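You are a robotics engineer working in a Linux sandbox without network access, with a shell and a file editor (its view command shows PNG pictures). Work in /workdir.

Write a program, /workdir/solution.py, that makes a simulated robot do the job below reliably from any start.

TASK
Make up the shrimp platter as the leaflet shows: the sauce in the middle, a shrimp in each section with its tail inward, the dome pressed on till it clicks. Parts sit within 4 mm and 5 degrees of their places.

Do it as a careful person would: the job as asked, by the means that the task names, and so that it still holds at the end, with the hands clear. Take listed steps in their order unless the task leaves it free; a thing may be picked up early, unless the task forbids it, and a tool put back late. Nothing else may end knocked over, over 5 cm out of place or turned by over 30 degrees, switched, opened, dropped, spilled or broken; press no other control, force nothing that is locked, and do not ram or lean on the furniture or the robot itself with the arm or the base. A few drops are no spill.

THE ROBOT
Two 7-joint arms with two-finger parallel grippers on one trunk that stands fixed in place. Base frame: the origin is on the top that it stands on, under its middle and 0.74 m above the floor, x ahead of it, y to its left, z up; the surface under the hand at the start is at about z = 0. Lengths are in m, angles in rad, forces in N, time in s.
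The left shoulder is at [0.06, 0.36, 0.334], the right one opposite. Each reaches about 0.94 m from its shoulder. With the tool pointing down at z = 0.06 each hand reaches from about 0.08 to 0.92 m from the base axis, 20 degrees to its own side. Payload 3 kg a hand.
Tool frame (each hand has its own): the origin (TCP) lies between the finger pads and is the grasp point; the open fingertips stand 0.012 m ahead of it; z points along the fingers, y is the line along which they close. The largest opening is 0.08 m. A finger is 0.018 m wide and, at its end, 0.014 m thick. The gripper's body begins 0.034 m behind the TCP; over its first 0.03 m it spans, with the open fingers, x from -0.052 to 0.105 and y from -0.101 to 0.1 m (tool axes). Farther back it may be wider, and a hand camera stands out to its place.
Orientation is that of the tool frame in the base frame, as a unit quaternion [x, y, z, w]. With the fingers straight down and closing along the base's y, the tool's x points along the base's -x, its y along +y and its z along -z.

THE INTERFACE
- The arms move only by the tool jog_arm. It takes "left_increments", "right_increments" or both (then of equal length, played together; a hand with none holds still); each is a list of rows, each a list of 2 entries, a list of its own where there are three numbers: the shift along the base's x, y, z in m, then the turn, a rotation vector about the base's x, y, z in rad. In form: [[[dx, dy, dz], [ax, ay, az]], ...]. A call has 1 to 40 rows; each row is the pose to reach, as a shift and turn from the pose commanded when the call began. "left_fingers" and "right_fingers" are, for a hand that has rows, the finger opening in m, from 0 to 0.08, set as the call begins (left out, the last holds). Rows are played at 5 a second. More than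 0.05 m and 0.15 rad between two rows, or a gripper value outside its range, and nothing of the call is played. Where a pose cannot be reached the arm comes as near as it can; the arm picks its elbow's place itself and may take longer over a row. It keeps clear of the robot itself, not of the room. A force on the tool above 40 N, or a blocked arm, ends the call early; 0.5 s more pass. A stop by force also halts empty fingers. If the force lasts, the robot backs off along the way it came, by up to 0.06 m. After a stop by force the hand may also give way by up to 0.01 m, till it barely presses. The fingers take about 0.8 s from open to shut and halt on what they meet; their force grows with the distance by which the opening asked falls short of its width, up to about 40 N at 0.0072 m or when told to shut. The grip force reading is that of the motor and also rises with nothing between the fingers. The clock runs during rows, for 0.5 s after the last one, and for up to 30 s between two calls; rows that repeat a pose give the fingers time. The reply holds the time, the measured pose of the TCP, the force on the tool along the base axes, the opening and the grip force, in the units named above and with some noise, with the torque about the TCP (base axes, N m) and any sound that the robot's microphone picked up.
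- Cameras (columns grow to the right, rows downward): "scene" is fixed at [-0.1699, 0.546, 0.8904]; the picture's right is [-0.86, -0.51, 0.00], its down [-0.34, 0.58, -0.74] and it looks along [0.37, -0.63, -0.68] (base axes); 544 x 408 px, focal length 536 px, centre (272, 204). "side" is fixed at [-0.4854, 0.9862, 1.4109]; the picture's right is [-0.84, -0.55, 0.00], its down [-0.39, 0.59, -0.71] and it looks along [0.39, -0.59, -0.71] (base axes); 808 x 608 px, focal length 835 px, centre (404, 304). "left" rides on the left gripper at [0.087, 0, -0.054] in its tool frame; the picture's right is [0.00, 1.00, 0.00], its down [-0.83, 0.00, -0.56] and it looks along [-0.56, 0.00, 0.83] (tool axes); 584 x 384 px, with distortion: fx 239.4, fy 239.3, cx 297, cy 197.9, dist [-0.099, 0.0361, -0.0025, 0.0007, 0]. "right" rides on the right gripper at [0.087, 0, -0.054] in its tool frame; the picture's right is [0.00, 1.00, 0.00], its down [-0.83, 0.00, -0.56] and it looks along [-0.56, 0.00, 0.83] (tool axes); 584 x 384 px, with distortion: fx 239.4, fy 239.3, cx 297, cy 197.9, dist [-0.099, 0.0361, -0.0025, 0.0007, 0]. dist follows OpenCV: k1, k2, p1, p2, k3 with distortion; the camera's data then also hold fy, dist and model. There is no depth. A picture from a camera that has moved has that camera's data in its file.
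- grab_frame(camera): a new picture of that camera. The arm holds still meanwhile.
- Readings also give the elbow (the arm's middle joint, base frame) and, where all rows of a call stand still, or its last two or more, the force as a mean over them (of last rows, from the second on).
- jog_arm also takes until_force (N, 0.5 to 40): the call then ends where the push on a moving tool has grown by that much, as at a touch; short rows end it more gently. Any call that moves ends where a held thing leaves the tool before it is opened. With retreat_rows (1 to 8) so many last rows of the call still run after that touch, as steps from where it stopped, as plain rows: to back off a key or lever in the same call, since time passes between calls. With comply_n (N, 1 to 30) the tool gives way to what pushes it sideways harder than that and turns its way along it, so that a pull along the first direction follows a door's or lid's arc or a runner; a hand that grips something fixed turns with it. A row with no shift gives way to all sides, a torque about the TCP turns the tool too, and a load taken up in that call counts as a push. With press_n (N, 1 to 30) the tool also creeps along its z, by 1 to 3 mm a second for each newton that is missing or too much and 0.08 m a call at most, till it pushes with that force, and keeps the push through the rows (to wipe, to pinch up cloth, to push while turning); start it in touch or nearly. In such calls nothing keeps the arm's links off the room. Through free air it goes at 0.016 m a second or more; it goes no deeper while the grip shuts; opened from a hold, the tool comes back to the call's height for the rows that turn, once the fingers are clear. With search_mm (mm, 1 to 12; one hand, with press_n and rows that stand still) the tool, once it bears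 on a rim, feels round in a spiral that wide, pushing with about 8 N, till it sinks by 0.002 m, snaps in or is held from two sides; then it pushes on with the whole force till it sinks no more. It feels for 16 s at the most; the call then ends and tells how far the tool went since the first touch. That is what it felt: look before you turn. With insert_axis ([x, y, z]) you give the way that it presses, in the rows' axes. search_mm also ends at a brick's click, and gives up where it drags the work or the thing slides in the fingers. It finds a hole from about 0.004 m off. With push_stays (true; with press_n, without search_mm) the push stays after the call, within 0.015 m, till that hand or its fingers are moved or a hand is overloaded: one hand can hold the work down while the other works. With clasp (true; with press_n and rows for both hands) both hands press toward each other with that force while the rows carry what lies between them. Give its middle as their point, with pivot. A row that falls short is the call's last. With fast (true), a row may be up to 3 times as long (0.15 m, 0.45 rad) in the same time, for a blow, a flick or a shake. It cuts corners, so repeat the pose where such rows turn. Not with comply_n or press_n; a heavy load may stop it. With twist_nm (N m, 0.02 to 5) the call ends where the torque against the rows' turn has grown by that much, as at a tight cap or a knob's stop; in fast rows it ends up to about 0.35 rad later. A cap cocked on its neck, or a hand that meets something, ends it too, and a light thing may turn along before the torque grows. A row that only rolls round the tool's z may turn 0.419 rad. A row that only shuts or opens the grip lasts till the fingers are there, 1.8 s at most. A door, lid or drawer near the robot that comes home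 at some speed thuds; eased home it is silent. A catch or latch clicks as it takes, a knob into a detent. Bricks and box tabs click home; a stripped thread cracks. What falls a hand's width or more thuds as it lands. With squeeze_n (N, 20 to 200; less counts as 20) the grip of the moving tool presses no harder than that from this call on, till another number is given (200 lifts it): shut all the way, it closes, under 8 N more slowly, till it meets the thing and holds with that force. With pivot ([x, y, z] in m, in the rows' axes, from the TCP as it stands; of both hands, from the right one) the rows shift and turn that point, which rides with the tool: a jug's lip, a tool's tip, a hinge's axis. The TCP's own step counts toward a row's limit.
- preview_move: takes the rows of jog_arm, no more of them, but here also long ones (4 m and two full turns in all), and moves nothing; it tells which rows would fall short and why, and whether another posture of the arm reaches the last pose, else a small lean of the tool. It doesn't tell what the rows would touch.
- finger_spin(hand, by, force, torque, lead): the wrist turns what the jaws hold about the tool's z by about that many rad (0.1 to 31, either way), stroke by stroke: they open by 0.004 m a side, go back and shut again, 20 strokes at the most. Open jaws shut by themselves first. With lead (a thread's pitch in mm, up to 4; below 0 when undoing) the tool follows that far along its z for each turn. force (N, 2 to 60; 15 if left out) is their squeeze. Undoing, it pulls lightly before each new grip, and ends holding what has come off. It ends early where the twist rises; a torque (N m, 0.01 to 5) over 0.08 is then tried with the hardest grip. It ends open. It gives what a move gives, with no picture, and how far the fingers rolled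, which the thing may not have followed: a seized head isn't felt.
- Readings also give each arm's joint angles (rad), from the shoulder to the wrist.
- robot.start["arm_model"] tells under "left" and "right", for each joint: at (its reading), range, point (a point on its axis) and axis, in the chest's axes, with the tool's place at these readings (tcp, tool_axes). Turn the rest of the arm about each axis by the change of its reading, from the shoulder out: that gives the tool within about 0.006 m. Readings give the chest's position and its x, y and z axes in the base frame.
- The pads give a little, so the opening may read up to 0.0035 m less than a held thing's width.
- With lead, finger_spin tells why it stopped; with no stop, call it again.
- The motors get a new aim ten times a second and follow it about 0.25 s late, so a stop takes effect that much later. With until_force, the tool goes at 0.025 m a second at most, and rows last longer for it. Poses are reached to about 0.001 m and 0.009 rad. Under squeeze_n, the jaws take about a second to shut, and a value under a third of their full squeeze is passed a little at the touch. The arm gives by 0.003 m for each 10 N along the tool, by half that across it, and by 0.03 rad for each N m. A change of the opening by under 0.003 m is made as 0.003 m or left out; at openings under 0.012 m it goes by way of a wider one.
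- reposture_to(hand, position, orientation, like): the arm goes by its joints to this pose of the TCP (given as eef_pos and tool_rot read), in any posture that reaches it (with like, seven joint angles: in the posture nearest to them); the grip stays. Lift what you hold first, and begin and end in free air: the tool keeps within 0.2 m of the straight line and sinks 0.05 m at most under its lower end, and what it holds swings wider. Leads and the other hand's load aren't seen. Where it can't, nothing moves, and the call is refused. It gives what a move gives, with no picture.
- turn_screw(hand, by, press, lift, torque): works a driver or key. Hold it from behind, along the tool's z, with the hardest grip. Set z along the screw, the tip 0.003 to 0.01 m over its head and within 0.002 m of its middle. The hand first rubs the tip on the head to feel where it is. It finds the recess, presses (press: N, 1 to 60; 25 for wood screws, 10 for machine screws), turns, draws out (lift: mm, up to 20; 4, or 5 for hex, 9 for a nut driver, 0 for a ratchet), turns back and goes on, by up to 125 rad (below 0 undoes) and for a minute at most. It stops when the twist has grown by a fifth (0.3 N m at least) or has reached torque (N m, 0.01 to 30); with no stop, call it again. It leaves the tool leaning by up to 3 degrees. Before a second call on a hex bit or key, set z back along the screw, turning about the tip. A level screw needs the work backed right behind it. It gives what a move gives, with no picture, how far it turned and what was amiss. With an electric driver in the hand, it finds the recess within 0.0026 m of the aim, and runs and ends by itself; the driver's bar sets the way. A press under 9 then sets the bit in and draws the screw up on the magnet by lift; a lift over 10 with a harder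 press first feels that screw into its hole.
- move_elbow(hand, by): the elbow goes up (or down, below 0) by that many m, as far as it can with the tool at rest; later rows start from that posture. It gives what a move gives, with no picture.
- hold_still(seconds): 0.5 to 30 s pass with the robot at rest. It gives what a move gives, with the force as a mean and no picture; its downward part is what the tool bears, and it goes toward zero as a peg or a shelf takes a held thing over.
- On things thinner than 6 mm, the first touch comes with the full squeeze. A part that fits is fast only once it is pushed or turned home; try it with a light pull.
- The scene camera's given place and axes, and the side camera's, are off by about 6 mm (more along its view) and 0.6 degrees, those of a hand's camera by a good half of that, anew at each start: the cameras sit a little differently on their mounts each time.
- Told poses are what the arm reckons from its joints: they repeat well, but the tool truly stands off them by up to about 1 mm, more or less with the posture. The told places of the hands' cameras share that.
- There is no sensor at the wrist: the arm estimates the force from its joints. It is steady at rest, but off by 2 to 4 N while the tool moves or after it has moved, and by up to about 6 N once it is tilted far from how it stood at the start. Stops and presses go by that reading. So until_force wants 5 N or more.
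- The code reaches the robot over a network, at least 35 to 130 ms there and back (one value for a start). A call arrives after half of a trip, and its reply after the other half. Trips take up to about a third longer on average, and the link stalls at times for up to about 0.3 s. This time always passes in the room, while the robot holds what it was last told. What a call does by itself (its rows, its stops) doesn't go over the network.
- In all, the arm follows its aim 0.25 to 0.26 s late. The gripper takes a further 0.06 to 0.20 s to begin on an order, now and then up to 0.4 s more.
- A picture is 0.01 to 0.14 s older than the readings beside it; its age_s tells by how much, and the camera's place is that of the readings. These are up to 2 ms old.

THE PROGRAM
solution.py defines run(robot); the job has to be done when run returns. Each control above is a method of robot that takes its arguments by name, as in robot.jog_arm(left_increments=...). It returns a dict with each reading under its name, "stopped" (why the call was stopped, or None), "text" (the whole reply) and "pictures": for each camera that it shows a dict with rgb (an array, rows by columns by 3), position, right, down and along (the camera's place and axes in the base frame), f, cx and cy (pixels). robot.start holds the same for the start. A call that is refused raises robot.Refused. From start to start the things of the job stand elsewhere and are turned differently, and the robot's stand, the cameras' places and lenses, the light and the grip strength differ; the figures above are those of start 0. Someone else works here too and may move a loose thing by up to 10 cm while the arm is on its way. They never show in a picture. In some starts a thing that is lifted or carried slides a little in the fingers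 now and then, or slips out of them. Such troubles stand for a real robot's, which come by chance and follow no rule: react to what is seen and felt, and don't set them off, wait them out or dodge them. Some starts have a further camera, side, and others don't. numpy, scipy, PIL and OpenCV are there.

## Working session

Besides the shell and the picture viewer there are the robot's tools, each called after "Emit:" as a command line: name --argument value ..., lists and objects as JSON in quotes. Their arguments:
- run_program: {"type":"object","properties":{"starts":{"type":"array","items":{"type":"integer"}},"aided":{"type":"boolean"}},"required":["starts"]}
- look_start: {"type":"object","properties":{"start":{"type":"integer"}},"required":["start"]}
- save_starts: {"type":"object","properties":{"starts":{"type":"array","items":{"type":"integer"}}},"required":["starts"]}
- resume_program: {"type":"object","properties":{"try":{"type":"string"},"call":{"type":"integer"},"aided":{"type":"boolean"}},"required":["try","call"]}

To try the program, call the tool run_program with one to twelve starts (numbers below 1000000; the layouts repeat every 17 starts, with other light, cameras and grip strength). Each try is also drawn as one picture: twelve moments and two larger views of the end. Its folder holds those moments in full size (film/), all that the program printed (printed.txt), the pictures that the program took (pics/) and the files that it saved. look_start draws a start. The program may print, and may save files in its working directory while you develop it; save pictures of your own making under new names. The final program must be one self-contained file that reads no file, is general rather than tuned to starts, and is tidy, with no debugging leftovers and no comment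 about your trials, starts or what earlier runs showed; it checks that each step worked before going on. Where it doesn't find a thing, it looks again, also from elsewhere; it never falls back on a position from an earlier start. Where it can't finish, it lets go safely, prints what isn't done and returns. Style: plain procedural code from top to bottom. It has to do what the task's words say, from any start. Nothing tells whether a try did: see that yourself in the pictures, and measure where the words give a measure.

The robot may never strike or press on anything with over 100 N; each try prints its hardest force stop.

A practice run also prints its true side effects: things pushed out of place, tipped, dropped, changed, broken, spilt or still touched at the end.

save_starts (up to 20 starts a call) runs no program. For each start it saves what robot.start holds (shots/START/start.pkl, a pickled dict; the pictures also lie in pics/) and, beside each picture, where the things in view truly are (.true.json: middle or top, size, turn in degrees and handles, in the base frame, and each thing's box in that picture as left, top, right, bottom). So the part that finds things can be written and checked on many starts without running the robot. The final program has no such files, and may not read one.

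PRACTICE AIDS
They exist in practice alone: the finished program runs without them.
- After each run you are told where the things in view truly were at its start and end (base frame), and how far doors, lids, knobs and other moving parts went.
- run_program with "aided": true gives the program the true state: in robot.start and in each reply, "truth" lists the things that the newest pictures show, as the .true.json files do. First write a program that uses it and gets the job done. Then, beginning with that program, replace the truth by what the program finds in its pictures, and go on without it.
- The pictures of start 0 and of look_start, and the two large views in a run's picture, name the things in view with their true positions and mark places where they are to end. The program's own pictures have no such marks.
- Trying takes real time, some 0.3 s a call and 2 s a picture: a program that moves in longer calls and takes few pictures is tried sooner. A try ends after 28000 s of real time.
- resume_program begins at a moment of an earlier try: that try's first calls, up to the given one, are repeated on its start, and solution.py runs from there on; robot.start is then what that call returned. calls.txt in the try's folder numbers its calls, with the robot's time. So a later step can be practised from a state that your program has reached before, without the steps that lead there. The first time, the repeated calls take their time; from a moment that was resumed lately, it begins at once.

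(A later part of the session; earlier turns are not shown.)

Emit:
run_program --starts '[700,701,702,703,704,705,706,707,708,709,710,711]' --aided true

```text
start 700: the program ran to its end; ended at 895 s after 566 calls; force stops 0; side effects: none; picture: runs/057_start700/film.png
truly, at the start (base frame, m): blue shrimp platter middle [0.269, 0.2, 0.012], turned 88.0 degrees; cocktail sauce cup middle [0.203, -0.083, 0.026], turned 27.0 degrees; cooked shrimp middle [0.405, -0.343, 0.008], turned -166.0 degrees; cooked shrimp middle [0.371, 0.011, 0.008], turned -162.0 degrees; cooked shrimp middle [0.242, 0.005, 0.008], turned 152.0 degrees; cooked shrimp middle [0.469, 0.2, 0.008], turned 16.0 degrees; cooked shrimp middle [0.4, -0.185, 0.016], turned 107.0 degrees; cooked shrimp middle [0.034, -0.186, 0.008], turned 167.0 degrees; cooked shrimp middle [0.485, 0.009, 0.008], turned -43.0 degrees; cooked shrimp middle [0.3, -0.225, 0.016], turned -31.0 degrees; clear platter dome middle [0.354, 0.514, 0.042], turned 7.0 degrees; shrimp platter leaflet middle [0.592, -0.265, 0.133], turned -90.0 degrees; blue cutting board middle [0.308, -0.16, 0.004], turned -90.0 degrees; chicken piece middle [0.317, -0.36, 0.02], turned -97.0 degrees
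truly, at the end (base frame, m): blue shrimp platter middle [0.269, 0.2, 0.012], turned 88.0 degrees; cocktail sauce cup middle [0.27, 0.199, 0.025], turned -153.0 degrees; cooked shrimp middle [0.269, 0.114, 0.015], turned -92.0 degrees; cooked shrimp middle [0.33, 0.138, 0.015], turned -47.0 degrees; cooked shrimp middle [0.207, 0.138, 0.015], turned -136.0 degrees; cooked shrimp middle [0.27, 0.287, 0.015], turned 88.0 degrees; cooked shrimp middle [0.356, 0.2, 0.015], turned -2.0 degrees; cooked shrimp middle [0.182, 0.199, 0.015], turned 179.0 degrees; cooked shrimp middle [0.208, 0.262, 0.015], turned 131.0 degrees; cooked shrimp middle [0.331, 0.26, 0.015], turned 43.0 degrees; clear platter dome middle [0.269, 0.2, 0.056], turned -28.0 degrees; blue cutting board middle [0.308, -0.16, 0.004], turned -90.0 degrees
truly, parts that move: third window sash turns from 0 (shut) to 80 (open) degrees: 0 at the start, 0 to 0 on the way, 0 at the end; small cooker dial turns from 0 (shut) to 180 (open) degrees: 0 at the start, 0 to 0 on the way, 0 at the end
the arm does not come to its posture; looking again
no free way for the arm; looking again
The shrimp platter is made up and its dome has clicked home.
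VERDICT  cup 1.4 z25 1.3/0/0 0.4/0/0 1.4/1/0 0.3/0/0 1.1/0/0 2.0/1/0 0.4/-2/0 0.6/0/0 dome 0.0 z56
calls 563 pics 89 time 895 cpu 108

start 701: the program ran to its end; ended at 902 s after 594 calls; force stops 0; side effects: none; picture: runs/057_start701/film.png
truly, at the start (base frame, m): blue shrimp platter middle [0.38, 0.084, 0.012], turned -88.0 degrees; cocktail sauce cup middle [0.435, -0.203, 0.026], turned 7.0 degrees; cooked shrimp middle [0.262, -0.098, 0.016], turned 16.0 degrees; cooked shrimp middle [0.121, -0.106, 0.008], turned 14.0 degrees; cooked shrimp middle [0.268, -0.291, 0.016], turned 5.0 degrees; cooked shrimp middle [0.376, -0.119, 0.016], turned -142.0 degrees; cooked shrimp middle [0.489, -0.394, 0.008], turned 30.0 degrees; cooked shrimp middle [0.359, -0.291, 0.016], turned -10.0 degrees; cooked shrimp middle [0.065, -0.223, 0.008], turned -8.0 degrees; cooked shrimp middle [0.492, -0.28, 0.016], turned -168.0 degrees; clear platter dome middle [0.322, 0.418, 0.042], turned -69.0 degrees; shrimp platter leaflet middle [0.647, -0.303, 0.133], turned -89.0 degrees; chicken piece middle [0.367, -0.41, 0.02], turned -97.0 degrees; chicken piece middle [0.367, -0.471, 0.02], turned -71.0 degrees; tomato chunk middle [0.367, -0.532, 0.018], turned -97.0 degrees; small glass lid middle [0.528, -0.625, 0.026], turned -90.0 degrees
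truly, at the end (base frame, m): blue shrimp platter middle [0.381, 0.084, 0.012], turned -88.0 degrees; cocktail sauce cup middle [0.381, 0.084, 0.025], turned -174.0 degrees; cooked shrimp middle [0.467, 0.091, 0.015], turned 2.0 degrees; cooked shrimp middle [0.387, -0.003, 0.015], turned -89.0 degrees; cooked shrimp middle [0.315, 0.141, 0.015], turned 137.0 degrees; cooked shrimp middle [0.374, 0.17, 0.015], turned 93.0 degrees; cooked shrimp middle [0.447, 0.028, 0.015], turned -41.0 degrees; cooked shrimp middle [0.438, 0.149, 0.015], turned 47.0 degrees; cooked shrimp middle [0.323, 0.018, 0.015], turned -132.0 degrees; cooked shrimp middle [0.294, 0.078, 0.015], turned -176.0 degrees; clear platter dome middle [0.381, 0.084, 0.056], turned -69.0 degrees; blue cutting board middle [0.358, -0.21, 0.004], turned -90.0 degrees
truly, parts that move: third window sash turns from 0 (shut) to 80 (open) degrees: 0 at the start, 0 to 0 on the way, 0 at the end; small cooker dial turns from 0 (shut) to 180 (open) degrees: 0 at the start, 0 to 0 on the way, 0 at the end
the sauce cup is not where it was seen; looking again
the shrimp has slipped out of the fingers; looking again
The shrimp platter is made up and its dome has clicked home.
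VERDICT  cup 0.0 z25 2.1/0/0 1.1/-1/0 1.4/0/0 2.1/1/0 2.1/2/0 0.7/0/0 1.3/1/0 1.1/2/0 dome 0.0 z56
calls 594 pics 93 time 902 cpu 90

start 702: the program ran to its end; ended at 600 s after 420 calls; force stops 0; side effects: none; picture: runs/057_start702/film.png
truly, at the start (base frame, m): blue shrimp platter middle [0.365, 0.148, 0.012], turned -93.0 degrees; cocktail sauce cup middle [0.44, -0.102, 0.026], turned 82.0 degrees; cooked shrimp middle [0.449, -0.325, 0.008], turned 2.0 degrees; cooked shrimp middle [0.258, -0.175, 0.016], turned -113.0 degrees; cooked shrimp middle [0.238, -0.262, 0.016], turned -65.0 degrees; cooked shrimp middle [0.302, -0.052, 0.016], turned -96.0 degrees; cooked shrimp middle [0.344, -0.157, 0.016], turned 11.0 degrees; cooked shrimp middle [0.338, -0.273, 0.016], turned 83.0 degrees; cooked shrimp middle [0.194, -0.07, 0.014], turned -31.0 degrees; cooked shrimp middle [0.451, -0.207, 0.016], turned -18.0 degrees; clear platter dome middle [0.327, 0.444, 0.042], turned -85.0 degrees; shrimp platter leaflet middle [0.643, -0.197, 0.133], turned -88.0 degrees; chicken piece middle [0.367, -0.36, 0.02], turned -97.0 degrees; chicken piece middle [0.367, -0.421, 0.02], turned -71.0 degrees; celery piece middle [0.306, -0.36, 0.017], turned -75.0 degrees; tomato chunk middle [0.367, -0.482, 0.018], turned -97.0 degrees
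truly, at the end (base frame, m): blue shrimp platter middle [0.365, 0.148, 0.012], turned -93.0 degrees; cocktail sauce cup middle [0.365, 0.147, 0.025], turned 172.0 degrees; cooked shrimp middle [0.278, 0.15, 0.015], turned 179.0 degrees; cooked shrimp middle [0.453, 0.146, 0.015], turned -4.0 degrees; cooked shrimp middle [0.367, 0.235, 0.015], turned 89.0 degrees; cooked shrimp middle [0.305, 0.211, 0.015], turned 131.0 degrees; cooked shrimp middle [0.428, 0.207, 0.015], turned 43.0 degrees; cooked shrimp middle [0.425, 0.085, 0.015], turned -48.0 degrees; cooked shrimp middle [0.363, 0.061, 0.015], turned -93.0 degrees; cooked shrimp middle [0.303, 0.088, 0.015], turned -138.0 degrees; clear platter dome middle [0.365, 0.148, 0.056], turned -85.0 degrees; blue cutting board middle [0.344, -0.159, 0.004], turned -89.0 degrees; shrimp platter leaflet middle [0.643, -0.197, 0.133], turned -88.0 degrees
truly, parts that move: small cooker dial turns from 0 (shut) to 180 (open) degrees: 0 at the start, 0 to 0 on the way, 0 at the end; third window sash turns from 0 (shut) to 80 (open) degrees: 0 at the start, 0 to 0 on the way, 0 at the end
The shrimp platter is made up and its dome has clicked home.
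VERDICT  cup 1.0 z25 0.6/2/0 1.4/-1/0 0.6/2/0 0.5/0/0 0.5/1/0 0.5/0/0 0.6/0/0 1.2/0/0 dome 0.0 z56
calls 420 pics 60 time 600 cpu 48

start 703: the program ran to its end; ended at 613 s after 411 calls; force stops 0; side effects: none; picture: runs/057_start703/film.png
truly, at the start (base frame, m): blue shrimp platter middle [0.341, 0.171, 0.012], turned -92.0 degrees; cocktail sauce cup middle [0.488, -0.092, 0.026], turned -147.0 degrees; cooked shrimp middle [0.121, 0.024, 0.008], turned -132.0 degrees; cooked shrimp middle [0.268, -0.24, 0.016], turned 19.0 degrees; cooked shrimp middle [0.495, -0.204, 0.016], turned -77.0 degrees; cooked shrimp middle [0.319, -0.016, 0.016], turned 175.0 degrees; cooked shrimp middle [0.179, -0.195, 0.008], turned -166.0 degrees; cooked shrimp middle [0.277, -0.148, 0.016], turned -104.0 degrees; cooked shrimp middle [0.354, -0.134, 0.016], turned 177.0 degrees; cooked shrimp middle [0.434, -0.207, 0.016], turned -81.0 degrees; clear platter dome middle [0.393, 0.499, 0.042], turned -108.0 degrees; shrimp platter leaflet middle [0.642, -0.215, 0.133], turned -90.0 degrees; blue cutting board middle [0.358, -0.11, 0.004], turned -90.0 degrees; chicken piece middle [0.367, -0.31, 0.02], turned -97.0 degrees; chicken piece middle [0.367, -0.371, 0.02], turned -71.0 degrees; celery piece middle [0.306, -0.31, 0.017], turned -75.0 degrees
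truly, at the end (base frame, m): blue shrimp platter middle [0.341, 0.171, 0.012], turned -92.0 degrees; cocktail sauce cup middle [0.341, 0.171, 0.025], turned 123.0 degrees; cooked shrimp middle [0.279, 0.233, 0.015], turned 135.0 degrees; cooked shrimp middle [0.342, 0.085, 0.015], turned -90.0 degrees; cooked shrimp middle [0.341, 0.258, 0.015], turned 89.0 degrees; cooked shrimp middle [0.279, 0.109, 0.015], turned -138.0 degrees; cooked shrimp middle [0.254, 0.169, 0.015], turned -179.0 degrees; cooked shrimp middle [0.428, 0.17, 0.015], turned 1.0 degrees; cooked shrimp middle [0.403, 0.233, 0.015], turned 42.0 degrees; cooked shrimp middle [0.402, 0.109, 0.015], turned -46.0 degrees; clear platter dome middle [0.341, 0.171, 0.056], turned -108.0 degrees; blue cutting board middle [0.358, -0.11, 0.004], turned -90.0 degrees
The shrimp platter is made up and its dome has clicked home.
VERDICT  cup 0.0 z25 1.4/2/0 2.2/2/0 1.1/1/0 1.4/-1/0 3.0/3/0 0.3/3/0 1.4/-1/0 0.4/1/0 dome 0.0 z56
calls 411 pics 62 time 613 cpu 47

start 704: the program ran to its end; ended at 891 s after 603 calls; force stops 0; side effects: none; picture: runs/057_start704/film.png
truly, at the start (base frame, m): blue shrimp platter middle [0.323, 0.133, 0.012], turned -91.0 degrees; cocktail sauce cup middle [0.44, -0.128, 0.026], turned 96.0 degrees; cooked shrimp middle [0.252, -0.144, 0.016], turned -146.0 degrees; cooked shrimp middle [0.052, -0.107, 0.008], turned 101.0 degrees; cooked shrimp middle [0.038, -0.233, 0.008], turned -14.0 degrees; cooked shrimp middle [0.297, -0.058, 0.016], turned -141.0 degrees; cooked shrimp middle [0.356, -0.167, 0.016], turned -108.0 degrees; cooked shrimp middle [0.345, -0.245, 0.016], turned -150.0 degrees; cooked shrimp middle [0.419, -0.329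, 0.008], turned -37.0 degrees; cooked shrimp middle [0.453, -0.206, 0.014], turned -99.0 degrees; clear platter dome middle [0.413, 0.483, 0.042], turned -135.0 degrees; shrimp platter leaflet middle [0.59, -0.249, 0.133], turned -89.0 degrees; chicken piece middle [0.317, -0.36, 0.02], turned -97.0 degrees; chicken piece middle [0.317, -0.421, 0.02], turned -71.0 degrees; small glass lid middle [0.478, -0.575, 0.026], turned -90.0 degrees; tomato chunk middle [0.317, -0.482, 0.018], turned -97.0 degrees
truly, at the end (base frame, m): blue shrimp platter middle [0.323, 0.133, 0.012], turned -91.0 degrees; cocktail sauce cup middle [0.323, 0.133, 0.025], turned -7.0 degrees; cooked shrimp middle [0.409, 0.134, 0.015], turned 0.0 degrees; cooked shrimp middle [0.235, 0.131, 0.015], turned 179.0 degrees; cooked shrimp middle [0.26, 0.193, 0.015], turned 132.0 degrees; cooked shrimp middle [0.262, 0.07, 0.015], turned -135.0 degrees; cooked shrimp middle [0.383, 0.196, 0.015], turned 45.0 degrees; cooked shrimp middle [0.385, 0.072, 0.015], turned -47.0 degrees; cooked shrimp middle [0.322, 0.219, 0.015], turned 89.0 degrees; cooked shrimp middle [0.324, 0.046, 0.015], turned -93.0 degrees; clear platter dome middle [0.323, 0.133, 0.056], turned -135.0 degrees; blue cutting board middle [0.308, -0.16, 0.004], turned -90.0 degrees
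truly, parts that move: third window sash turns from 0 (shut) to 80 (open) degrees: 0 at the start, 0 to 0 on the way, 0 at the end
stopped (right hand): the held thing left the tool; the commanded pose is now the measured one; looking again
stopped (right hand): the held thing left the tool; the commanded pose is now the measured one; looking again
The shrimp platter is made up and its dome has clicked home.
VERDICT  cup 0.0 z25 0.9/1/0 2.0/0/0 1.7/-2/0 1.3/1/0 1.7/1/0 0.3/-1/0 0.9/0/0 0.6/-2/0 dome 0.0 z56
calls 603 pics 93 time 891 cpu 92

start 705: the program ran to its end; ended at 760 s after 477 calls; force stops 0; side effects: none; picture: runs/057_start705/film.png
truly, at the start (base frame, m): blue shrimp platter middle [0.344, 0.277, 0.012], turned -91.0 degrees; cocktail sauce cup middle [0.448, 0.073, 0.026], turned -90.0 degrees; cooked shrimp middle [0.35, -0.046, 0.016], turned -94.0 degrees; cooked shrimp middle [0.505, -0.094, 0.014], turned -1.0 degrees; cooked shrimp middle [0.086, 0.098, 0.008], turned -3.0 degrees; cooked shrimp middle [0.36, 0.075, 0.016], turned -30.0 degrees; cooked shrimp middle [0.166, -0.104, 0.008], turned -138.0 degrees; cooked shrimp middle [0.344, -0.121, 0.016], turned 56.0 degrees; cooked shrimp middle [0.438, -0.013, 0.016], turned -117.0 degrees; cooked shrimp middle [0.473, -0.218, 0.008], turned -96.0 degrees; clear platter dome middle [0.279, 0.595, 0.042], turned 92.0 degrees; shrimp platter leaflet middle [0.642, -0.115, 0.133], turned -90.0 degrees; blue cutting board middle [0.358, -0.01, 0.004], turned -90.0 degrees
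truly, at the end (base frame, m): blue shrimp platter middle [0.343, 0.277, 0.012], turned -91.0 degrees; cocktail sauce cup middle [0.344, 0.276, 0.025], turned -180.0 degrees; cooked shrimp middle [0.404, 0.338, 0.015], turned 41.0 degrees; cooked shrimp middle [0.281, 0.337, 0.015], turned 135.0 degrees; cooked shrimp middle [0.257, 0.277, 0.015], turned 178.0 degrees; cooked shrimp middle [0.405, 0.217, 0.015], turned -48.0 degrees; cooked shrimp middle [0.344, 0.19, 0.015], turned -89.0 degrees; cooked shrimp middle [0.341, 0.364, 0.015], turned 86.0 degrees; cooked shrimp middle [0.431, 0.277, 0.015], turned -2.0 degrees; cooked shrimp middle [0.283, 0.215, 0.015], turned -135.0 degrees; clear platter dome middle [0.343, 0.277, 0.056], turned 92.0 degrees; blue cutting board middle [0.358, -0.01, 0.004], turned -90.0 degrees
truly, parts that move: small cooker dial turns from 0 (shut) to 180 (open) degrees: 0 at the start, 0 to 0 on the way, 0 at the end
something is in the way of the shrimp; looking again
The shrimp platter is made up and its dome has clicked home.
VERDICT  cup 1.4 z25 0.7/-3/0 1.0/1/0 0.9/-1/0 1.0/-2/0 0.6/2/0 1.5/-3/0 1.4/-1/0 1.0/1/0 dome 0.0 z56
calls 477 pics 70 time 760 cpu 69

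start 706: the program ran to its end; ended at 655 s after 432 calls; force stops 0; side effects: none; picture: runs/057_start706/film.png
truly, at the start (base frame, m): blue shrimp platter middle [0.368, 0.28, 0.012], turned -90.0 degrees; cocktail sauce cup middle [0.259, -0.101, 0.026], turned 178.0 degrees; cooked shrimp middle [0.197, 0.066, 0.012], turned 173.0 degrees; cooked shrimp middle [0.474, -0.23, 0.008], turned 9.0 degrees; cooked shrimp middle [0.497, -0.005, 0.016], turned -177.0 degrees; cooked shrimp middle [0.345, -0.003, 0.016], turned -17.0 degrees; cooked shrimp middle [0.502, 0.102, 0.015], turned 76.0 degrees; cooked shrimp middle [0.331, -0.141, 0.015], turned -172.0 degrees; cooked shrimp middle [0.124, -0.002, 0.008], turned -10.0 degrees; cooked shrimp middle [0.477, -0.108, 0.016], turned -87.0 degrees; clear platter dome middle [0.272, 0.613, 0.042], turned -106.0 degrees; shrimp platter leaflet middle [0.64, -0.109, 0.133], turned -90.0 degrees; blue cutting board middle [0.358, -0.01, 0.004], turned -90.0 degrees; chicken piece middle [0.367, -0.21, 0.02], turned -97.0 degrees
truly, at the end (base frame, m): blue shrimp platter middle [0.368, 0.28, 0.012], turned -90.0 degrees; cocktail sauce cup middle [0.368, 0.281, 0.025], turned -93.0 degrees; cooked shrimp middle [0.28, 0.276, 0.015], turned 179.0 degrees; cooked shrimp middle [0.366, 0.367, 0.015], turned 91.0 degrees; cooked shrimp middle [0.432, 0.221, 0.015], turned -44.0 degrees; cooked shrimp middle [0.427, 0.343, 0.015], turned 45.0 degrees; cooked shrimp middle [0.308, 0.217, 0.015], turned -134.0 degrees; cooked shrimp middle [0.454, 0.282, 0.015], turned 1.0 degrees; cooked shrimp middle [0.37, 0.193, 0.015], turned -91.0 degrees; cooked shrimp middle [0.305, 0.341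, 0.015], turned 136.0 degrees; clear platter dome middle [0.368, 0.28, 0.056], turned -106.0 degrees; blue cutting board middle [0.358, -0.01, 0.004], turned -90.0 degrees
The shrimp platter is made up and its dome has clicked home.
VERDICT  cup 1.0 z25 2.4/-1/0 0.3/1/0 1.6/1/0 0.9/0/0 0.3/1/0 0.7/1/0 0.3/-1/0 1.1/1/0 dome 0.0 z56
calls 432 pics 61 time 655 cpu 50

start 707: the program ran to its end; ended at 728 s after 496 calls; force stops 0; side effects: none; picture: runs/057_start707/film.png
truly, at the start (base frame, m): blue shrimp platter middle [0.368, 0.08, 0.012], turned -90.0 degrees; cocktail sauce cup middle [0.466, -0.125, 0.026], turned -30.0 degrees; cooked shrimp middle [0.495, -0.216, 0.016], turned 66.0 degrees; cooked shrimp middle [0.268, -0.208, 0.016], turned 20.0 degrees; cooked shrimp middle [0.257, -0.344, 0.015], turned 19.0 degrees; cooked shrimp middle [0.095, -0.162, 0.008], turned -53.0 degrees; cooked shrimp middle [0.358, -0.207, 0.016], turned 10.0 degrees; cooked shrimp middle [0.389, -0.325, 0.016], turned -143.0 degrees; cooked shrimp middle [0.174, -0.085, 0.008], turned -87.0 degrees; cooked shrimp middle [0.476, -0.314, 0.016], turned 164.0 degrees; clear platter dome middle [0.421, 0.39, 0.042], turned 9.0 degrees; shrimp platter leaflet middle [0.642, -0.315, 0.133], turned -90.0 degrees; chicken piece middle [0.367, -0.41, 0.02], turned -97.0 degrees; chicken piece middle [0.367, -0.471, 0.02], turned -70.0 degrees; blue cutting board middle [0.358, -0.21, 0.004], turned -90.0 degrees; celery piece middle [0.306, -0.41, 0.017], turned -75.0 degrees
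truly, at the end (base frame, m): blue shrimp platter middle [0.368, 0.08, 0.012], turned -90.0 degrees; cocktail sauce cup middle [0.368, 0.081, 0.025], turned 150.0 degrees; cooked shrimp middle [0.282, 0.077, 0.015], turned -179.0 degrees; cooked shrimp middle [0.455, 0.082, 0.015], turned 1.0 degrees; cooked shrimp middle [0.432, 0.021, 0.015], turned -46.0 degrees; cooked shrimp middle [0.371, -0.007, 0.015], turned -90.0 degrees; cooked shrimp middle [0.428, 0.143, 0.015], turned 47.0 degrees; cooked shrimp middle [0.366, 0.166, 0.015], turned 88.0 degrees; cooked shrimp middle [0.307, 0.018, 0.015], turned -135.0 degrees; cooked shrimp middle [0.305, 0.139, 0.015], turned 134.0 degrees; clear platter dome middle [0.368, 0.08, 0.056], turned 9.0 degrees; blue cutting board middle [0.358, -0.21, 0.004], turned -90.0 degrees
truly, parts that move: third window sash turns from 0 (shut) to 80 (open) degrees: 0 at the start, 0 to 0 on the way, 0 at the end
The shrimp platter is made up and its dome has clicked home.
VERDICT  cup 1.0 z25 1.2/1/0 0.3/1/0 1.6/-1/0 1.0/0/0 0.3/2/0 0.7/-2/0 1.3/0/0 0.9/-1/0 dome 0.0 z56
calls 496 pics 70 time 728 cpu 46

start 708: the program ran to its end; ended at 626 s after 432 calls; force stops 0; side effects: none; picture: runs/057_start708/film.png
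truly, at the start (base frame, m): blue shrimp platter middle [0.408, 0.282, 0.012], turned -97.0 degrees; cocktail sauce cup middle [0.49, 0.078, 0.026], turned -176.0 degrees; cooked shrimp middle [0.24, -0.085, 0.016], turned -80.0 degrees; cooked shrimp middle [0.265, 0.031, 0.016], turned -179.0 degrees; cooked shrimp middle [0.35, -0.15, 0.013], turned -1.0 degrees; cooked shrimp middle [0.38, -0.016, 0.016], turned -43.0 degrees; cooked shrimp middle [0.06, 0.173, 0.008], turned 21.0 degrees; cooked shrimp middle [0.466, -0.022, 0.016], turned 100.0 degrees; cooked shrimp middle [0.432, -0.158, 0.012], turned -103.0 degrees; cooked shrimp middle [0.502, -0.201, 0.008], turned 176.0 degrees; clear platter dome middle [0.348, 0.585, 0.042], turned 91.0 degrees; shrimp platter leaflet middle [0.647, -0.11, 0.133], turned -90.0 degrees; blue cutting board middle [0.358, -0.01, 0.004], turned -90.0 degrees; chicken piece middle [0.367, -0.21, 0.02], turned -97.0 degrees; celery piece middle [0.306, -0.21, 0.017], turned -75.0 degrees; chicken piece middle [0.367, -0.271, 0.02], turned -70.0 degrees
truly, at the end (base frame, m): blue shrimp platter middle [0.407, 0.283, 0.012], turned -97.0 degrees; cocktail sauce cup middle [0.407, 0.282, 0.025], turned 94.0 degrees; cooked shrimp middle [0.398, 0.195, 0.015], turned -96.0 degrees; cooked shrimp middle [0.415, 0.368, 0.015], turned 83.0 degrees; cooked shrimp middle [0.463, 0.215, 0.015], turned -51.0 degrees; cooked shrimp middle [0.473, 0.338, 0.015], turned 38.0 degrees; cooked shrimp middle [0.341, 0.228, 0.015], turned -142.0 degrees; cooked shrimp middle [0.493, 0.274, 0.015], turned -7.0 degrees; cooked shrimp middle [0.351, 0.35, 0.015], turned 128.0 degrees; cooked shrimp middle [0.32, 0.291, 0.015], turned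 173.0 degrees; clear platter dome middle [0.407, 0.283, 0.056], turned 91.0 degrees; blue cutting board middle [0.358, -0.01, 0.004], turned -90.0 degrees
The shrimp platter is made up and its dome has clicked home.
VERDICT  cup 1.0 z25 1.8/1/0 1.4/0/0 1.4/1/0 1.1/0/0 1.1/0/0 0.5/0/0 1.0/0/0 0.9/0/0 dome 0.0 z56
calls 431 pics 61 time 626 cpu 45

start 709: the program ran to its end; ended at 819 s after 546 calls; force stops 0; side effects: none; picture: runs/057_start709/film.png
truly, at the start (base frame, m): blue shrimp platter middle [0.255, 0.15, 0.012], turned 178.0 degrees; cocktail sauce cup middle [0.467, -0.05, 0.023], turned 25.0 degrees; cooked shrimp middle [0.343, -0.109, 0.016], turned -113.0 degrees; cooked shrimp middle [0.181, -0.038, 0.008], turned -172.0 degrees; cooked shrimp middle [0.185, -0.162, 0.008], turned -157.0 degrees; cooked shrimp middle [0.268, -0.283, 0.016], turned 91.0 degrees; cooked shrimp middle [0.451, 0.036, 0.008], turned 168.0 degrees; cooked shrimp middle [0.393, -0.308, 0.016], turned 124.0 degrees; cooked shrimp middle [0.206, -0.26, 0.012], turned 113.0 degrees; cooked shrimp middle [0.507, -0.302, 0.014], turned 103.0 degrees; clear platter dome middle [0.304, 0.449, 0.042], turned 6.0 degrees; shrimp platter leaflet middle [0.642, -0.315, 0.133], turned -90.0 degrees; blue cutting board middle [0.36, -0.191, 0.004], turned -90.0 degrees
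truly, at the end (base frame, m): blue shrimp platter middle [0.255, 0.15, 0.012], turned 178.0 degrees; cocktail sauce cup middle [0.256, 0.15, 0.025], turned -63.0 degrees; cooked shrimp middle [0.316, 0.21, 0.015], turned 44.0 degrees; cooked shrimp middle [0.194, 0.09, 0.015], turned -137.0 degrees; cooked shrimp middle [0.254, 0.062, 0.015], turned -93.0 degrees; cooked shrimp middle [0.315, 0.088, 0.015], turned -45.0 degrees; cooked shrimp middle [0.193, 0.211, 0.015], turned 133.0 degrees; cooked shrimp middle [0.341, 0.149, 0.015], turned -3.0 degrees; cooked shrimp middle [0.254, 0.237, 0.015], turned 88.0 degrees; cooked shrimp middle [0.169, 0.15, 0.015], turned 178.0 degrees; clear platter dome middle [0.255, 0.15, 0.056], turned 6.0 degrees; blue cutting board middle [0.363, -0.191, 0.004], turned -90.0 degrees
truly, parts that move: third window sash turns from 0 (shut) to 80 (open) degrees: 0 at the start, 0 to 0 on the way, 0 at the end; small cooker dial turns from 0 (shut) to 180 (open) degrees: 0 at the start, 0 to 0 on the way, 0 at the end
The shrimp platter is made up and its dome has clicked home.
VERDICT  cup 1.0 z25 1.2/1/0 1.2/0/0 1.3/-1/0 0.6/2/0 1.8/0/0 0.7/-1/0 2.0/0/0 1.3/0/0 dome 0.0 z56
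calls 546 pics 81 time 819 cpu 59

start 710: the program ran to its end; ended at 707 s after 497 calls; force stops 1, the hardest at 40 N; side effects: none; picture: runs/057_start710/film.png
truly, at the start (base frame, m): blue shrimp platter middle [0.382, 0.137, 0.012], turned -86.0 degrees; cocktail sauce cup middle [0.407, -0.088, 0.026], turned -178.0 degrees; cooked shrimp middle [0.208, -0.084, 0.016], turned 14.0 degrees; cooked shrimp middle [0.097, 0.087, 0.008], turned -14.0 degrees; cooked shrimp middle [0.189, -0.274, 0.014], turned 13.0 degrees; cooked shrimp middle [0.472, -0.322, 0.008], turned 15.0 degrees; cooked shrimp middle [0.216, -0.159, 0.016], turned 144.0 degrees; cooked shrimp middle [0.34, -0.255, 0.016], turned -11.0 degrees; cooked shrimp middle [0.451, -0.164, 0.016], turned 4.0 degrees; cooked shrimp middle [0.492, -0.231, 0.012], turned -95.0 degrees; clear platter dome middle [0.334, 0.448, 0.042], turned 89.0 degrees; shrimp platter leaflet middle [0.639, -0.259, 0.133], turned -91.0 degrees; blue cutting board middle [0.34, -0.174, 0.004], turned -91.0 degrees; chicken piece middle [0.367, -0.36, 0.02], turned -97.0 degrees; chicken piece middle [0.367, -0.421, 0.02], turned -71.0 degrees; celery piece middle [0.306, -0.36, 0.017], turned -75.0 degrees
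truly, at the end (base frame, m): blue shrimp platter middle [0.382, 0.137, 0.012], turned -86.0 degrees; cocktail sauce cup middle [0.381, 0.136, 0.025], turned -178.0 degrees; cooked shrimp middle [0.294, 0.127, 0.015], turned -177.0 degrees; cooked shrimp middle [0.391, 0.05, 0.015], turned -86.0 degrees; cooked shrimp middle [0.327, 0.068, 0.015], turned -131.0 degrees; cooked shrimp middle [0.314, 0.192, 0.015], turned 140.0 degrees; cooked shrimp middle [0.373, 0.223, 0.015], turned 94.0 degrees; cooked shrimp middle [0.436, 0.204, 0.015], turned 50.0 degrees; cooked shrimp middle [0.468, 0.146, 0.015], turned 5.0 degrees; cooked shrimp middle [0.45, 0.083, 0.015], turned -41.0 degrees; clear platter dome middle [0.382, 0.137, 0.056], turned 88.0 degrees; blue cutting board middle [0.34, -0.175, 0.004], turned -91.0 degrees
truly, parts that move: third window sash turns from 0 (shut) to 80 (open) degrees: 0 at the start, 0 to 0 on the way, 0 at the end; small cooker dial turns from 0 (shut) to 180 (open) degrees: 0 at the start, 0 to 0 on the way, 0 at the end
The shrimp platter is made up and its dome has clicked home.
VERDICT  cup 1.4 z25 2.6/-1/0 1.2/0/0 2.3/0/0 1.3/1/0 1.0/0/0 1.4/1/0 1.0/1/0 1.9/0/0 dome 0.0 z56
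calls 497 pics 69 time 707 cpu 56

start 711: the program ran to its end; ended at 729 s after 475 calls; force stops 0; side effects: none; picture: runs/057_start711/film.png
truly, at the start (base frame, m): blue shrimp platter middle [0.347, 0.181, 0.012], turned -91.0 degrees; cocktail sauce cup middle [0.271, -0.14, 0.026], turned -135.0 degrees; cooked shrimp middle [0.216, -0.03, 0.012], turned 172.0 degrees; cooked shrimp middle [0.463, -0.193, 0.016], turned 71.0 degrees; cooked shrimp middle [0.079, -0.201, 0.008], turned -131.0 degrees; cooked shrimp middle [0.441, -0.028, 0.016], turned -3.0 degrees; cooked shrimp middle [0.389, -0.146, 0.016], turned 13.0 degrees; cooked shrimp middle [0.358, -0.244, 0.014], turned -59.0 degrees; cooked shrimp middle [0.594, 0.145, 0.008], turned -124.0 degrees; cooked shrimp middle [0.475, -0.307, 0.008], turned -4.0 degrees; clear platter dome middle [0.425, 0.538, 0.042], turned 41.0 degrees; shrimp platter leaflet middle [0.642, -0.215, 0.133], turned -90.0 degrees; blue cutting board middle [0.383, -0.106, 0.004], turned -87.0 degrees; chicken piece middle [0.367, -0.31, 0.02], turned -97.0 degrees
truly, at the end (base frame, m): blue shrimp platter middle [0.347, 0.181, 0.012], turned -91.0 degrees; cocktail sauce cup middle [0.346, 0.181, 0.025], turned 134.0 degrees; cooked shrimp middle [0.409, 0.12, 0.015], turned -48.0 degrees; cooked shrimp middle [0.345, 0.266, 0.015], turned 89.0 degrees; cooked shrimp middle [0.348, 0.094, 0.015], turned -89.0 degrees; cooked shrimp middle [0.434, 0.181, 0.015], turned -3.0 degrees; cooked shrimp middle [0.407, 0.244, 0.015], turned 42.0 degrees; cooked shrimp middle [0.286, 0.119, 0.015], turned -134.0 degrees; cooked shrimp middle [0.26, 0.18, 0.015], turned -180.0 degrees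; cooked shrimp middle [0.285, 0.242, 0.015], turned 135.0 degrees; clear platter dome middle [0.347, 0.181, 0.056], turned 41.0 degrees; blue cutting board middle [0.383, -0.106, 0.004], turned -87.0 degrees
truly, parts that move: third window handle turns from 0 (shut) to 90 (open) degrees: 0 at the start, 0 to 0 on the way, 0 at the end; small cooker dial turns from 0 (shut) to 180 (open) degrees: 0 at the start, 0 to 0 on the way, 0 at the end; third window sash turns from 0 (shut) to 80 (open) degrees: 0 at the start, 0 to 0 on the way, 0 at the end
the shrimp is not where it was seen; looking again
The shrimp platter is made up and its dome has clicked home.
VERDICT  cup 1.0 z25 0.3/-2/0 2.3/0/0 0.6/2/0 0.6/-2/0 1.7/-2/0 0.3/2/0 0.6/1/0 0.3/1/0 dome 0.0 z56
calls 475 pics 74 time 729 cpu 66
```

```bash
cd /workdir/dev; for s in 700 701 704 705 710 711; do echo == $s; W=200 ./lg 057_start$s 0 900 "PRINT\|STOP\|DEVIATES\|SHORT\|REFUSED\|REACH\|VIAS" | grep -v "VERDICT\|calls\|made up"; done
```

```text
== 700
[56] DEVIATES [ 1. -0. 0.1 2.8 -0. 0.6 -0.1] [ 0.9 -0. 0.2 2.8 -0. 0.6 -0.1]
[236] DEVIATES [ 0.1 0. -0.1 2.9 0. 0.2 -0.3] [ 0.2 0. -0.2 2.9 0. 0.2 -0.4]
[301] REF it found no way there [-2. 1.6 2.5 2.9 -0.7 -0.5 -0.4]
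[302] DEVIATES [-2. 1.3 2. 2.7 -0.6 0. -0.4] [-2.2 1.1 2.4 2.6 1.1 0.1 -1.7]
[303] DEVIATES [-2.1 1.3 2.4 2.8 0.2 -0.2 -1.1] [-0.4 -0.9 0.1 2.6 1.9 1.1 -1.9]
[304] REF it found no way there [-2. 1.6 2.5 2.9 -0.7 -0.5 -0.4]
[305] REF it found no way there [-2. 1.6 2.5 2.9 -0.7 -0.5 -0.4]
[306] DEVIATES [-1.8 1.3 2.2 2.9 -0.3 -0.3 -0.6] [ 0.1 -0.9 0. 2.8 1.9 0.9 -2.1]
[306] PRINT the arm does not come to its posture
[322] DEVIATES [-0. 0. 0.6 1.9 0.2 1.5 0.5] [-0.1 0. 0.8 1.9 0.1 1.5 0.5]
[356] PRINT no free way for the arm
[558] STOP jog_arm 'snap' {}
== 701
[44] DEVIATES [ 0. 0. 0.8 2.4 -0. 0.9 -0.6] [-0.1 -0. 0.9 2.4 -0. 0.9 -0.6]
[56] PRINT the sauce cup is not where it was seen
[141] DEVIATES [-2.6 -0.5 0. 1.6 0. 2.3 0. ] [-2.5 -0.5 -0.1 1.6 -0. 2.3 0. ]
[343] PRINT the shrimp has slipped out of the fingers
[422] STOP jog_arm stopped in row 6 (left hand): the force on the tool changed by as much as was as '' {'until_force': 8}
[429] DEVIATES [ 1.3 0.5 -0.1 2.3 -0.1 -0.2 0.1] [ 1.3 0.5 -0. 2.3 0. -0.2 -0. ]
[430] DEVIATES [ 1.6 0.5 -0.2 2.3 -1. -0.1 1.1] [ 1.6 0.5 -0.2 2.3 -0.9 -0.1 0.9]
[504] DEVIATES [ 0.7 0. 0. 2.8 -0. 0.3 -1.5] [ 0.5 0. 0.2 2.8 -0. 0.3 -1.5]
[528] DEVIATES [ 0. -0.1 0. 2. -0. 1.4 -0.4] [ 0.1 -0.1 -0.1 2. -0. 1.4 -0.4]
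[589] STOP jog_arm 'snap' {}
== 704
[64] STOP reposture_to stopped (right hand): the held thing left the tool
[64] PRINT stopped (right hand): the held thing left the tool
[292] STOP reposture_to stopped (right hand): the held thing left the tool
[292] PRINT stopped (right hand): the held thing left the tool
[306] DEVIATES [ 0.2 -0.1 0.1 2.2 0.1 1.4 0.4] [ 0.3 -0.1 -0. 2.2 0.1 1.4 0.4]
[450] DEVIATES [-0.1 0.5 1.4 2.6 0.5 -0.1 -1.8] [-0.1 0.5 1.4 2.6 0.4 -0.1 -1.8]
[461] STOP jog_arm stopped in row 6 (left hand): the force on the tool changed by as much as was as '' {'until_force': 8}
[462] SHORT 20.0 ["left hand out of reach, approached as far as the arm can: row 4 (row 4: the arm would meet the robot's body; short by 0.009 m and 0.0 rad)"]
[475] STOP jog_arm stopped in row 9 (left hand): the force on the tool changed by as much as was as '' {'until_force': 8}
[598] STOP jog_arm 'snap' {}
== 705
[160] DEVIATES [ 0.8 0. -0. 2.8 0. 0.3 -0.3] [ 0.6 0. 0.1 2.8 -0. 0.3 -0.3]
[314] PRINT something is in the way of the shrimp
[456] DEVIATES [-0.4 -0.1 0.1 2.8 0.2 0.6 -2.5] [-0.5 -0.1 0.2 2.8 0.2 0.6 -2.6]
[472] STOP jog_arm 'snap' {}
== 710
[162] DEVIATES [-0.3 0. 0.2 2. -0. 1.5 -0. ] [-0.4 0. 0.3 2. -0. 1.5 -0. ]
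[321] STOP jog_arm stopped in row 5 (right hand): the held thing left the tool
[384] STOP jog_arm stopped in row 12 (right hand): the force on the tool passed its limit at 40 N ( '' {'until_force': 5}
[429] DEVIATES [ 0. -0. 0. 1.9 -0. 1.4 -0.4] [ 0.2 -0. -0.1 1.9 -0. 1.4 -0.4]
[477] DEVIATES [ 0.1 -0. 0.5 2.7 0. 0.8 -0. ] [ 0.4 -0. 0.1 2.7 -0. 0.8 -0. ]
[478] DEVIATES [ 0.3 0.1 0.3 2.6 -0. 0.8 0.1] [0.4 0.1 0.2 2.5 0. 0.8 0.1]
[492] STOP jog_arm 'snap' {}
== 711
[164] DEVIATES [-0.8 -0. 0.2 2. 0.2 1.5 -0.2] [-0.6 -0. -0. 2. 0.2 1.5 -0.2]
[166] DEVIATES [-2.6 -0.5 0. 1.6 0. 2.3 0. ] [-2.5 -0.5 -0.1 1.6 -0. 2.3 0. ]
[167] DEVIATES [0.3 0. 0. 1.5 0.1 1.8 0.1] [0.1 0. 0.2 1.5 0.1 1.8 0.1]
[200] PRINT the shrimp is not where it was seen
[202] DEVIATES [ 0.6 -0.1 -0. 2. 0.2 1.5 0.5] [ 0.7 -0.1 -0.2 2. 0.2 1.5 0.5]
[470] STOP jog_arm 'snap' {}
```

```bash
cd /workdir/dev; echo 700; W=190 ./lg 057_start700 285 400 | cut -c1-190 | head -50; echo 705; W=170 ./lg 057_start705 290 330; echo 710; W=170 ./lg 057_start710 300 330;  W=170 ./lg 057_start710 368 400
```

```text
700
[290] PP [42] (0.268 0.200 0.000 y-1.7) [0. 0.] share 0.61
[292] feel 0.4 [0.1 0.3 0.2] z 26.9 F [-0.8 0.6 -0.2]
[293] fingers 26.0 -> 26.4 0 N
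[296] PP [43] (0.268 0.200 0.000 y-1.7) [0. 0.] share 0.83
[296] LS [43] (0.208 0.261 0.007 y130.1) moved 4.7 share 0.97 err [ 0.1 -0.3 0. ] yaw -0.9 REL [-0.4 -0.3] -3.2
[296] CH (0.034 -0.186 0.000 y168.0) left fetch [14. -1. 7.] op 30 dir -135 pitch 0 cost 7.0 rise 0.0 [ 0.5 1. 1.2 2.1 -1.2 1. 1.4]
[301] REF it found no way there [-2. 1.6 2.5 2.9 -0.7 -0.5 -0.4]
[302] DEVIATES [-2. 1.3 2. 2.7 -0.6 0. -0.4] [-2.2 1.1 2.4 2.6 1.1 0.1 -1.7]
[303] DEVIATES [-2.1 1.3 2.4 2.8 0.2 -0.2 -1.1] [-0.4 -0.9 0.1 2.6 1.9 1.1 -1.9]
[304] REF it found no way there [-2. 1.6 2.5 2.9 -0.7 -0.5 -0.4]
[305] REF it found no way there [-2. 1.6 2.5 2.9 -0.7 -0.5 -0.4]
[306] DEVIATES [-1.8 1.3 2.2 2.9 -0.3 -0.3 -0.6] [ 0.1 -0.9 0. 2.8 1.9 0.9 -2.1]
[306] PRINT the arm does not come to its posture
[322] DEVIATES [-0. 0. 0.6 1.9 0.2 1.5 0.5] [-0.1 0. 0.8 1.9 0.1 1.5 0.5]
[332] survey
[356] PP [50, 51, 52, 53, 54, 55] (0.268 0.200 0.000 y0.0) [0. 0.] share 0.99
[356] locate sauce cup pic [50, 51, 52, 53, 54, 55] (0.269 0.199 0.007 y0.0) moved 1.6 share 0.99 REL [ 0.9 -1. ] 0.0
[356] CHECK 1.1/-0.9 1.8/0.0 1.0/0.3 0.1/-2.9 0.6/-0.6 0.3/-0.1
[356] found 8 upturned 0 platter (0.268 0.200 0.000 y-2.0) board [ 307. -159.] [254. 278.] mount [-1.1 -0.3 -0.6 -2.7 -1.8 7.9] [ 2.3 2. 5.3 -4.1 5.4 4.7]
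[356] CH (0.034 -0.185 0.000 y167.7) left fetch [ 18. -11. 7.] op 31 dir -165 pitch 0 cost 5.0 rise 0.0 [-2.7 -1. -1.9 2.2 -1.3 1. 0.9]
[356] PRINT no free way for the arm
[380] survey
705
[291] LS [44] (0.085 0.097 0.000 y-3.3) moved 0.3 share 0.97 err [-0.8 -0.2 0. ] yaw -0.3 
[294] feel 0.8 [ 0.1 -0.5 -0.6] z 16.0 F [ 1.2 -2.4 1.1]
[295] fingers 13.0 -> 19.6 17 N
[296] lifted gap 19.6 17 N
[296] way cost 1.0 8
[309] PP [45] (0.343 0.277 0.000 y-0.8) [0. 0.] share 0.94
[314] feel 9.9 [ 1.7 -0. -9.8] z 37.3 F [-0.5 -1.1 0.7]
[314] PRINT something is in the way of the shrimp
[316] way cost 1.1 8
[329] feel 11.2 [ 0.9 0.1 -11.2] z 26.6 F [-0.1 -1.7 0.9]
[330] fingers 30.0 -> 29.7 0 N
710
[300] PP [43] (0.381 0.137 0.000 y4.5) [0. 0.] share 0.88
[302] feel 0.7 [-0.2 -0.6 0.2] z 25.8 F [-0.8 1.3 -0.3]
[303] fingers 26.0 -> 25.8 0 N
[306] PP [44] (0.381 0.137 0.000 y4.5) [0. 0.] share 0.99
[306] LS [44] (0.327 0.070 0.007 y-129.5) moved 3.4 share 0.88 err [0.7 2. 0. ] yaw 1.5 REL [-0.5 0.5] 1.0
[306] CH (0.471 -0.321 0.000 y16.8) right place op 27 dir 95 pitch 0 follow 0.30 cost 8.1 rise 2.5 [-0.2 0.2 0.3 2.7 0.1 0.4 -0.4]
[313] LS [45] (0.471 -0.322 0.000 y14.7) moved 1.3 share 0.85 err [-0.1 -0.2 0. ] yaw -0.3 
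[316] LS [46] (0.471 -0.322 0.000 y14.8) moved 0.2 share 0.77 err [-0.1 -0.1 0. ] yaw -0.2 
[320] feel 1.2 [ 0. -0.1 -1.2] z 19.1 F [ 0. -0.6 1.1]
[321] STOP jog_arm stopped in row 5 (right hand): the held thing left the tool
[322] fingers 13.0 -> 12.0 1 N
[323] fingers 27.0 -> 27.0 0 N
[324] CH (0.471 -0.322 0.000 y14.8) right fetch [21. -9. 7.] op 33 dir 45 pitch 0 cost 5.8 rise 0.0 [ 0.1 0.2 0. 2.6 -0. 0.3 0.6]
[329] LS [47] (0.476 -0.321 0.000 y19.6) moved 4.1 share 0.87 err [-0. 0.5 0. ] yaw -0.4 
[369] feel 0.5 [-0.4 -0.2 -0.3] z 26.3 F [-0.4 0.3 0.4]
[370] fingers 26.0 -> 25.8 0 N
[373] PP [52] (0.381 0.137 0.000 y4.5) [0. 0.] share 0.83
[373] LS [52] (0.314 0.191 0.007 y139.1) moved 3.9 share 0.99 err [ 0.5 -0.2 0. ] yaw -0.9 REL [ 0.2 -0.1] -0.4
[373] CH (0.096 0.087 0.000 y-13.5) right place [-3.5 7. 6. ] op 30 dir -85 pitch 16 cost 2.8 rise 0.0 [ 0.5 0.4 0.8 2.5 -0. 0.4 -1.7]
[378] LS [53] (0.097 0.086 0.000 y-13.1) moved 1.5 share 0.96 err [-0. -0.8 0. ] yaw 0.9 
[381] LS [54] (0.097 0.086 0.000 y-13.9) moved 0.1 share 0.87 err [-0. -0.9 0. ] yaw 0.1 
[384] STOP jog_arm stopped in row 12 (right hand): the force on the tool passed its limit at 40 N ( '' {'until_force': 5}
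[385] feel 0.4 [0.4 0. 0.1] z 14.0 F [-0.8 0.8 -0.2]
[386] fingers 13.0 -> 19.8 15 N
[387] lifted gap 16.3 14 N
[398] feel 2.8 [-0.7 0.3 -2.7] z 29.3 F [-0.1 0.7 0.1]
[399] fingers 30.0 -> 30.0 0 N
[400] CH (0.340 -0.100 0.008 y21.0) right place op 30 dir -85 pitch 0 cost 0.0 rise 0.0 [ 0.8 0.1 -0. 2.8 0. 0.3 -2.8]
```

```bash
cd /workdir/dev; cat p2_move.py
```

```text
# ---------------------------------------------------------------- moving

def command(job, control, **arguments):
    job.now = getattr(job.robot, control)(**arguments)
    return job.now


def joints(job, hand):
    return np.array(job.now[hand + '_joint angles'])


def tool_pose(job, hand):
    return np.array(job.now[hand + '_eef_pos']), Rotation.from_quat(job.now[hand + '_tool_rot']).as_matrix()


def rows_to(job, hand, p, R, step):
    here, axes = tool_pose(job, hand)
    shift, turn = p - here, Rotation.from_matrix(R @ axes.T).as_rotvec()
    count = int(np.clip(np.ceil(max(norm(shift) / step, norm(turn) / 0.1)), 1, 40))
    return {hand + '_increments': [[(shift * k / count).tolist(), (turn * k / count).tolist()]
                                   for k in range(1, count + 1)]}


def still_rows(hand, count):
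    return {hand + '_increments': [[[0, 0, 0], [0, 0, 0]]] * count}


def slide(job, hand, p, R, step=0.02, opening=None, **options):
    """Moves the tool in a straight line and returns by how much it fell short."""
    if opening is not None:
        options[hand + '_fingers'] = float(opening)
    command(job, 'jog_arm', **rows_to(job, hand, p, R, step), **options)
    return norm(tool_pose(job, hand)[0] - p)


def nudge(job, hand, up):
    """Shifts the tool's aim a little up or down; against something firm, that changes the push."""
    return command(job, 'jog_arm', **{hand + '_increments': [[[0, 0, float(up)], [0, 0, 0]]]})


def feel_down(job, hand, p, R):
    """Goes the last of the way slowly and eases off at a touch; returns by how much it fell short.

    The force reading jumps at times, so an early touch is felt for a second time.
    """
    for _ in range(2):
        short = slide(job, hand, p, R, step=0.0015, until_force=5)
        stopped = job.now['stopped']
        if stopped:
            nudge(job, hand, 0.0005)
        if short < 0.0025 or not stopped:
            break
    return short


def in_reach(job, hand, p, R):
    return 'fall short' not in job.robot.preview_move(**rows_to(job, hand, p, R, 0.01))['text']


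def set_fingers(job, hand, opening, rows=2, **options):
    """Opens or shuts the fingers with the arm at rest, and returns the gap that they come to."""
    options[hand + '_fingers'] = float(opening)
    for _ in range(2):
        if not command(job, 'jog_arm', **still_rows(hand, rows), **options)['stopped']:
            break
    return job.now[hand + '_finger_gap']


def way_gaps(job, hand, Q):
    """For postures along a way: the gaps to the robot, and to the room with what stands on the table."""
    P = ball_places(hand, Q)
    gap = np.minimum(room_gap(job, P), P[..., 2] - 0.045)
    if job.dome is not None:
        gap = np.minimum(gap, np.maximum(norm(P[..., :2] - job.dome.pose[:2], axis=2) - 0.13, P[..., 2] - 0.1))
    return robot_gap(hand, P, joints(job, OTHER[hand])), (gap - BALLS[:, 3] - 0.01 * IS_FINGER).min(1)


def way_is_free(job, hand, a, b):
    """Whether the joints can turn evenly from a to b; near the ends the arm may be as tight as it is there."""
    Q = np.linspace(a, b, int(abs(b - a).max() / 0.04) + 3)
    gone, to_go = norm(Q - a, axis=1), norm(Q - b, axis=1)
    for gap in way_gaps(job, hand, Q):
        least = np.minimum(np.minimum(gap[0] + 0.02 * gone, gap[-1] + 0.02 * to_go) - 0.004, 0.02)
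        if (gap < least).any():
            return False
    return True


def find_way(job, hand, goal):
    """The postures to pass through, ending with the goal. Ways grow from both ends till two of them meet."""
    start = joints(job, hand)
    if way_is_free(job, hand, start, goal):
        return [goal]
    trees = [[start]], [[goal]]
    for spread, tries in ((0.1, 0), (0.2, 0), (0.3, 0), (0.45, 0), (0.3, 2), (0.6, 2), (0.9, 2), (1.2, 2)):
        vias = start + (goal - start) * job.random.random((150, 1)) + spread * job.random.standard_normal((150, 7))
        vias = np.clip(vias, LIMITS[:, 0] + 0.1, LIMITS[:, 1] - 0.1)
        vias = vias[np.minimum(*way_gaps(job, hand, vias)) > 0.025]
        for via in vias[np.argsort(norm(vias - start, axis=1) + norm(vias - goal, axis=1))]:
            ways = []
            for tree in trees:
                near = tree[:1] + sorted(tree[1:], key=lambda way: norm(way[-1] - via))[:tries]
                ways.append(next((way for way in near if way_is_free(job, hand, way[-1], via)), None))
                if ways[-1]:
                    tree.append(ways[-1] + [via])
            if all(ways):
                return ways[0][1:] + [via] + ways[1][::-1]
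    raise Trouble('no free way for the arm')


def turn_joints(job, hand, q, halvings=6):
    """Turns the joints evenly to q, in legs short enough to keep to that way; tight bits go in straight lines."""
    start = joints(job, hand)
    p, R = link_frames(hand, q)[-1]
    if abs(q - start)[:6].max() < 1.3:
        try:
            command(job, 'reposture_to', hand=hand, position=p.tolist(),
                    orientation=Rotation.from_matrix(R).as_quat().tolist(), like=q.tolist())
        except job.robot.Refused:
            pass
        else:
            if job.now['stopped']:
                raise Trouble(job.now['stopped'])
            return
    here, axes = tool_pose(job, hand)
    if norm(p - here) < 0.08 and Rotation.from_matrix(R @ axes.T).magnitude() < 0.4 and abs(q - start).max() < 1:
        if slide(job, hand, p, R) > 0.02:
            raise Trouble('the arm is blocked')
    elif halvings:
        turn_joints(job, hand, (start + q) / 2, halvings - 1)
        turn_joints(job, hand, q, halvings - 1)
    else:
        raise Trouble('the arm does not come to its posture')


def swing(job, hand, goal):
    """Follows a free way to a posture; the way is sought anew if the arm picks another posture on it than asked."""
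    way = find_way(job, hand, goal)
    for _ in range(30):
        start = joints(job, hand)
        legs = np.ceil(abs(way[0] - start)[:6].max() / 1.25)
        q = start + (way[0] - start) / legs if legs > 1 else way.pop(0)
        turn_joints(job, hand, q)
        if not way:
            return
        if abs(q - joints(job, hand)).max() > 0.2:
            way = find_way(job, hand, goal)
    raise Trouble('the arm does not come to its posture')


def make_room(job, hand, way):
    """Parks the other arm where it leaves the most room for these postures, once its shoulder is free to turn."""
    other = OTHER[hand]
    P = ball_places(hand, np.array([joints(job, hand), *way]))
    gaps = np.array([gap_to(P, arm_balls(other, parked)) for parked in PARKED])
    room = np.minimum(gaps[:, 0], 0.02) + np.minimum(gaps[:, 1:].min(1), 0.07)
    there = abs(PARKED - joints(job, other)).max(1) < 0.2
    best = np.argmax(room + 0.004 * there - 0.0001 * np.arange(len(PARKED)))
    if there[best] or (gaps[there, 1:] > 0.015).all(1).any():
        return
    swept = np.concatenate([arm_balls(other, q)[:3] for q in np.linspace(joints(job, other), PARKED[best], 12)])
    if gap_to(P[:1], swept)[0] < 0:
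        if job.held:
            return
        swing(job, hand, PARKED[0])
    swing(job, other, PARKED[best])


def travel(job, hand, q):
    make_room(job, hand, [q])
    swing(job, hand, q)


def go_to(job, hand, p, R, q, opening=None):
    """Brings the tool to a pose in free air; q is a posture at or near that pose."""
    if abs(q - joints(job, hand)).max() > 0.3:
        travel(job, hand, q)
    if slide(job, hand, p, R, opening=opening) > 0.008 or job.now['stopped']:
        raise Trouble(job.now['stopped'] or 'the arm falls short')


def draw_back(job, hand, by):
    """Moves the tool back along its fingers."""
    p, R = tool_pose(job, hand)
    slide(job, hand, p - by * R[:, 2], R, step=0.012)
```

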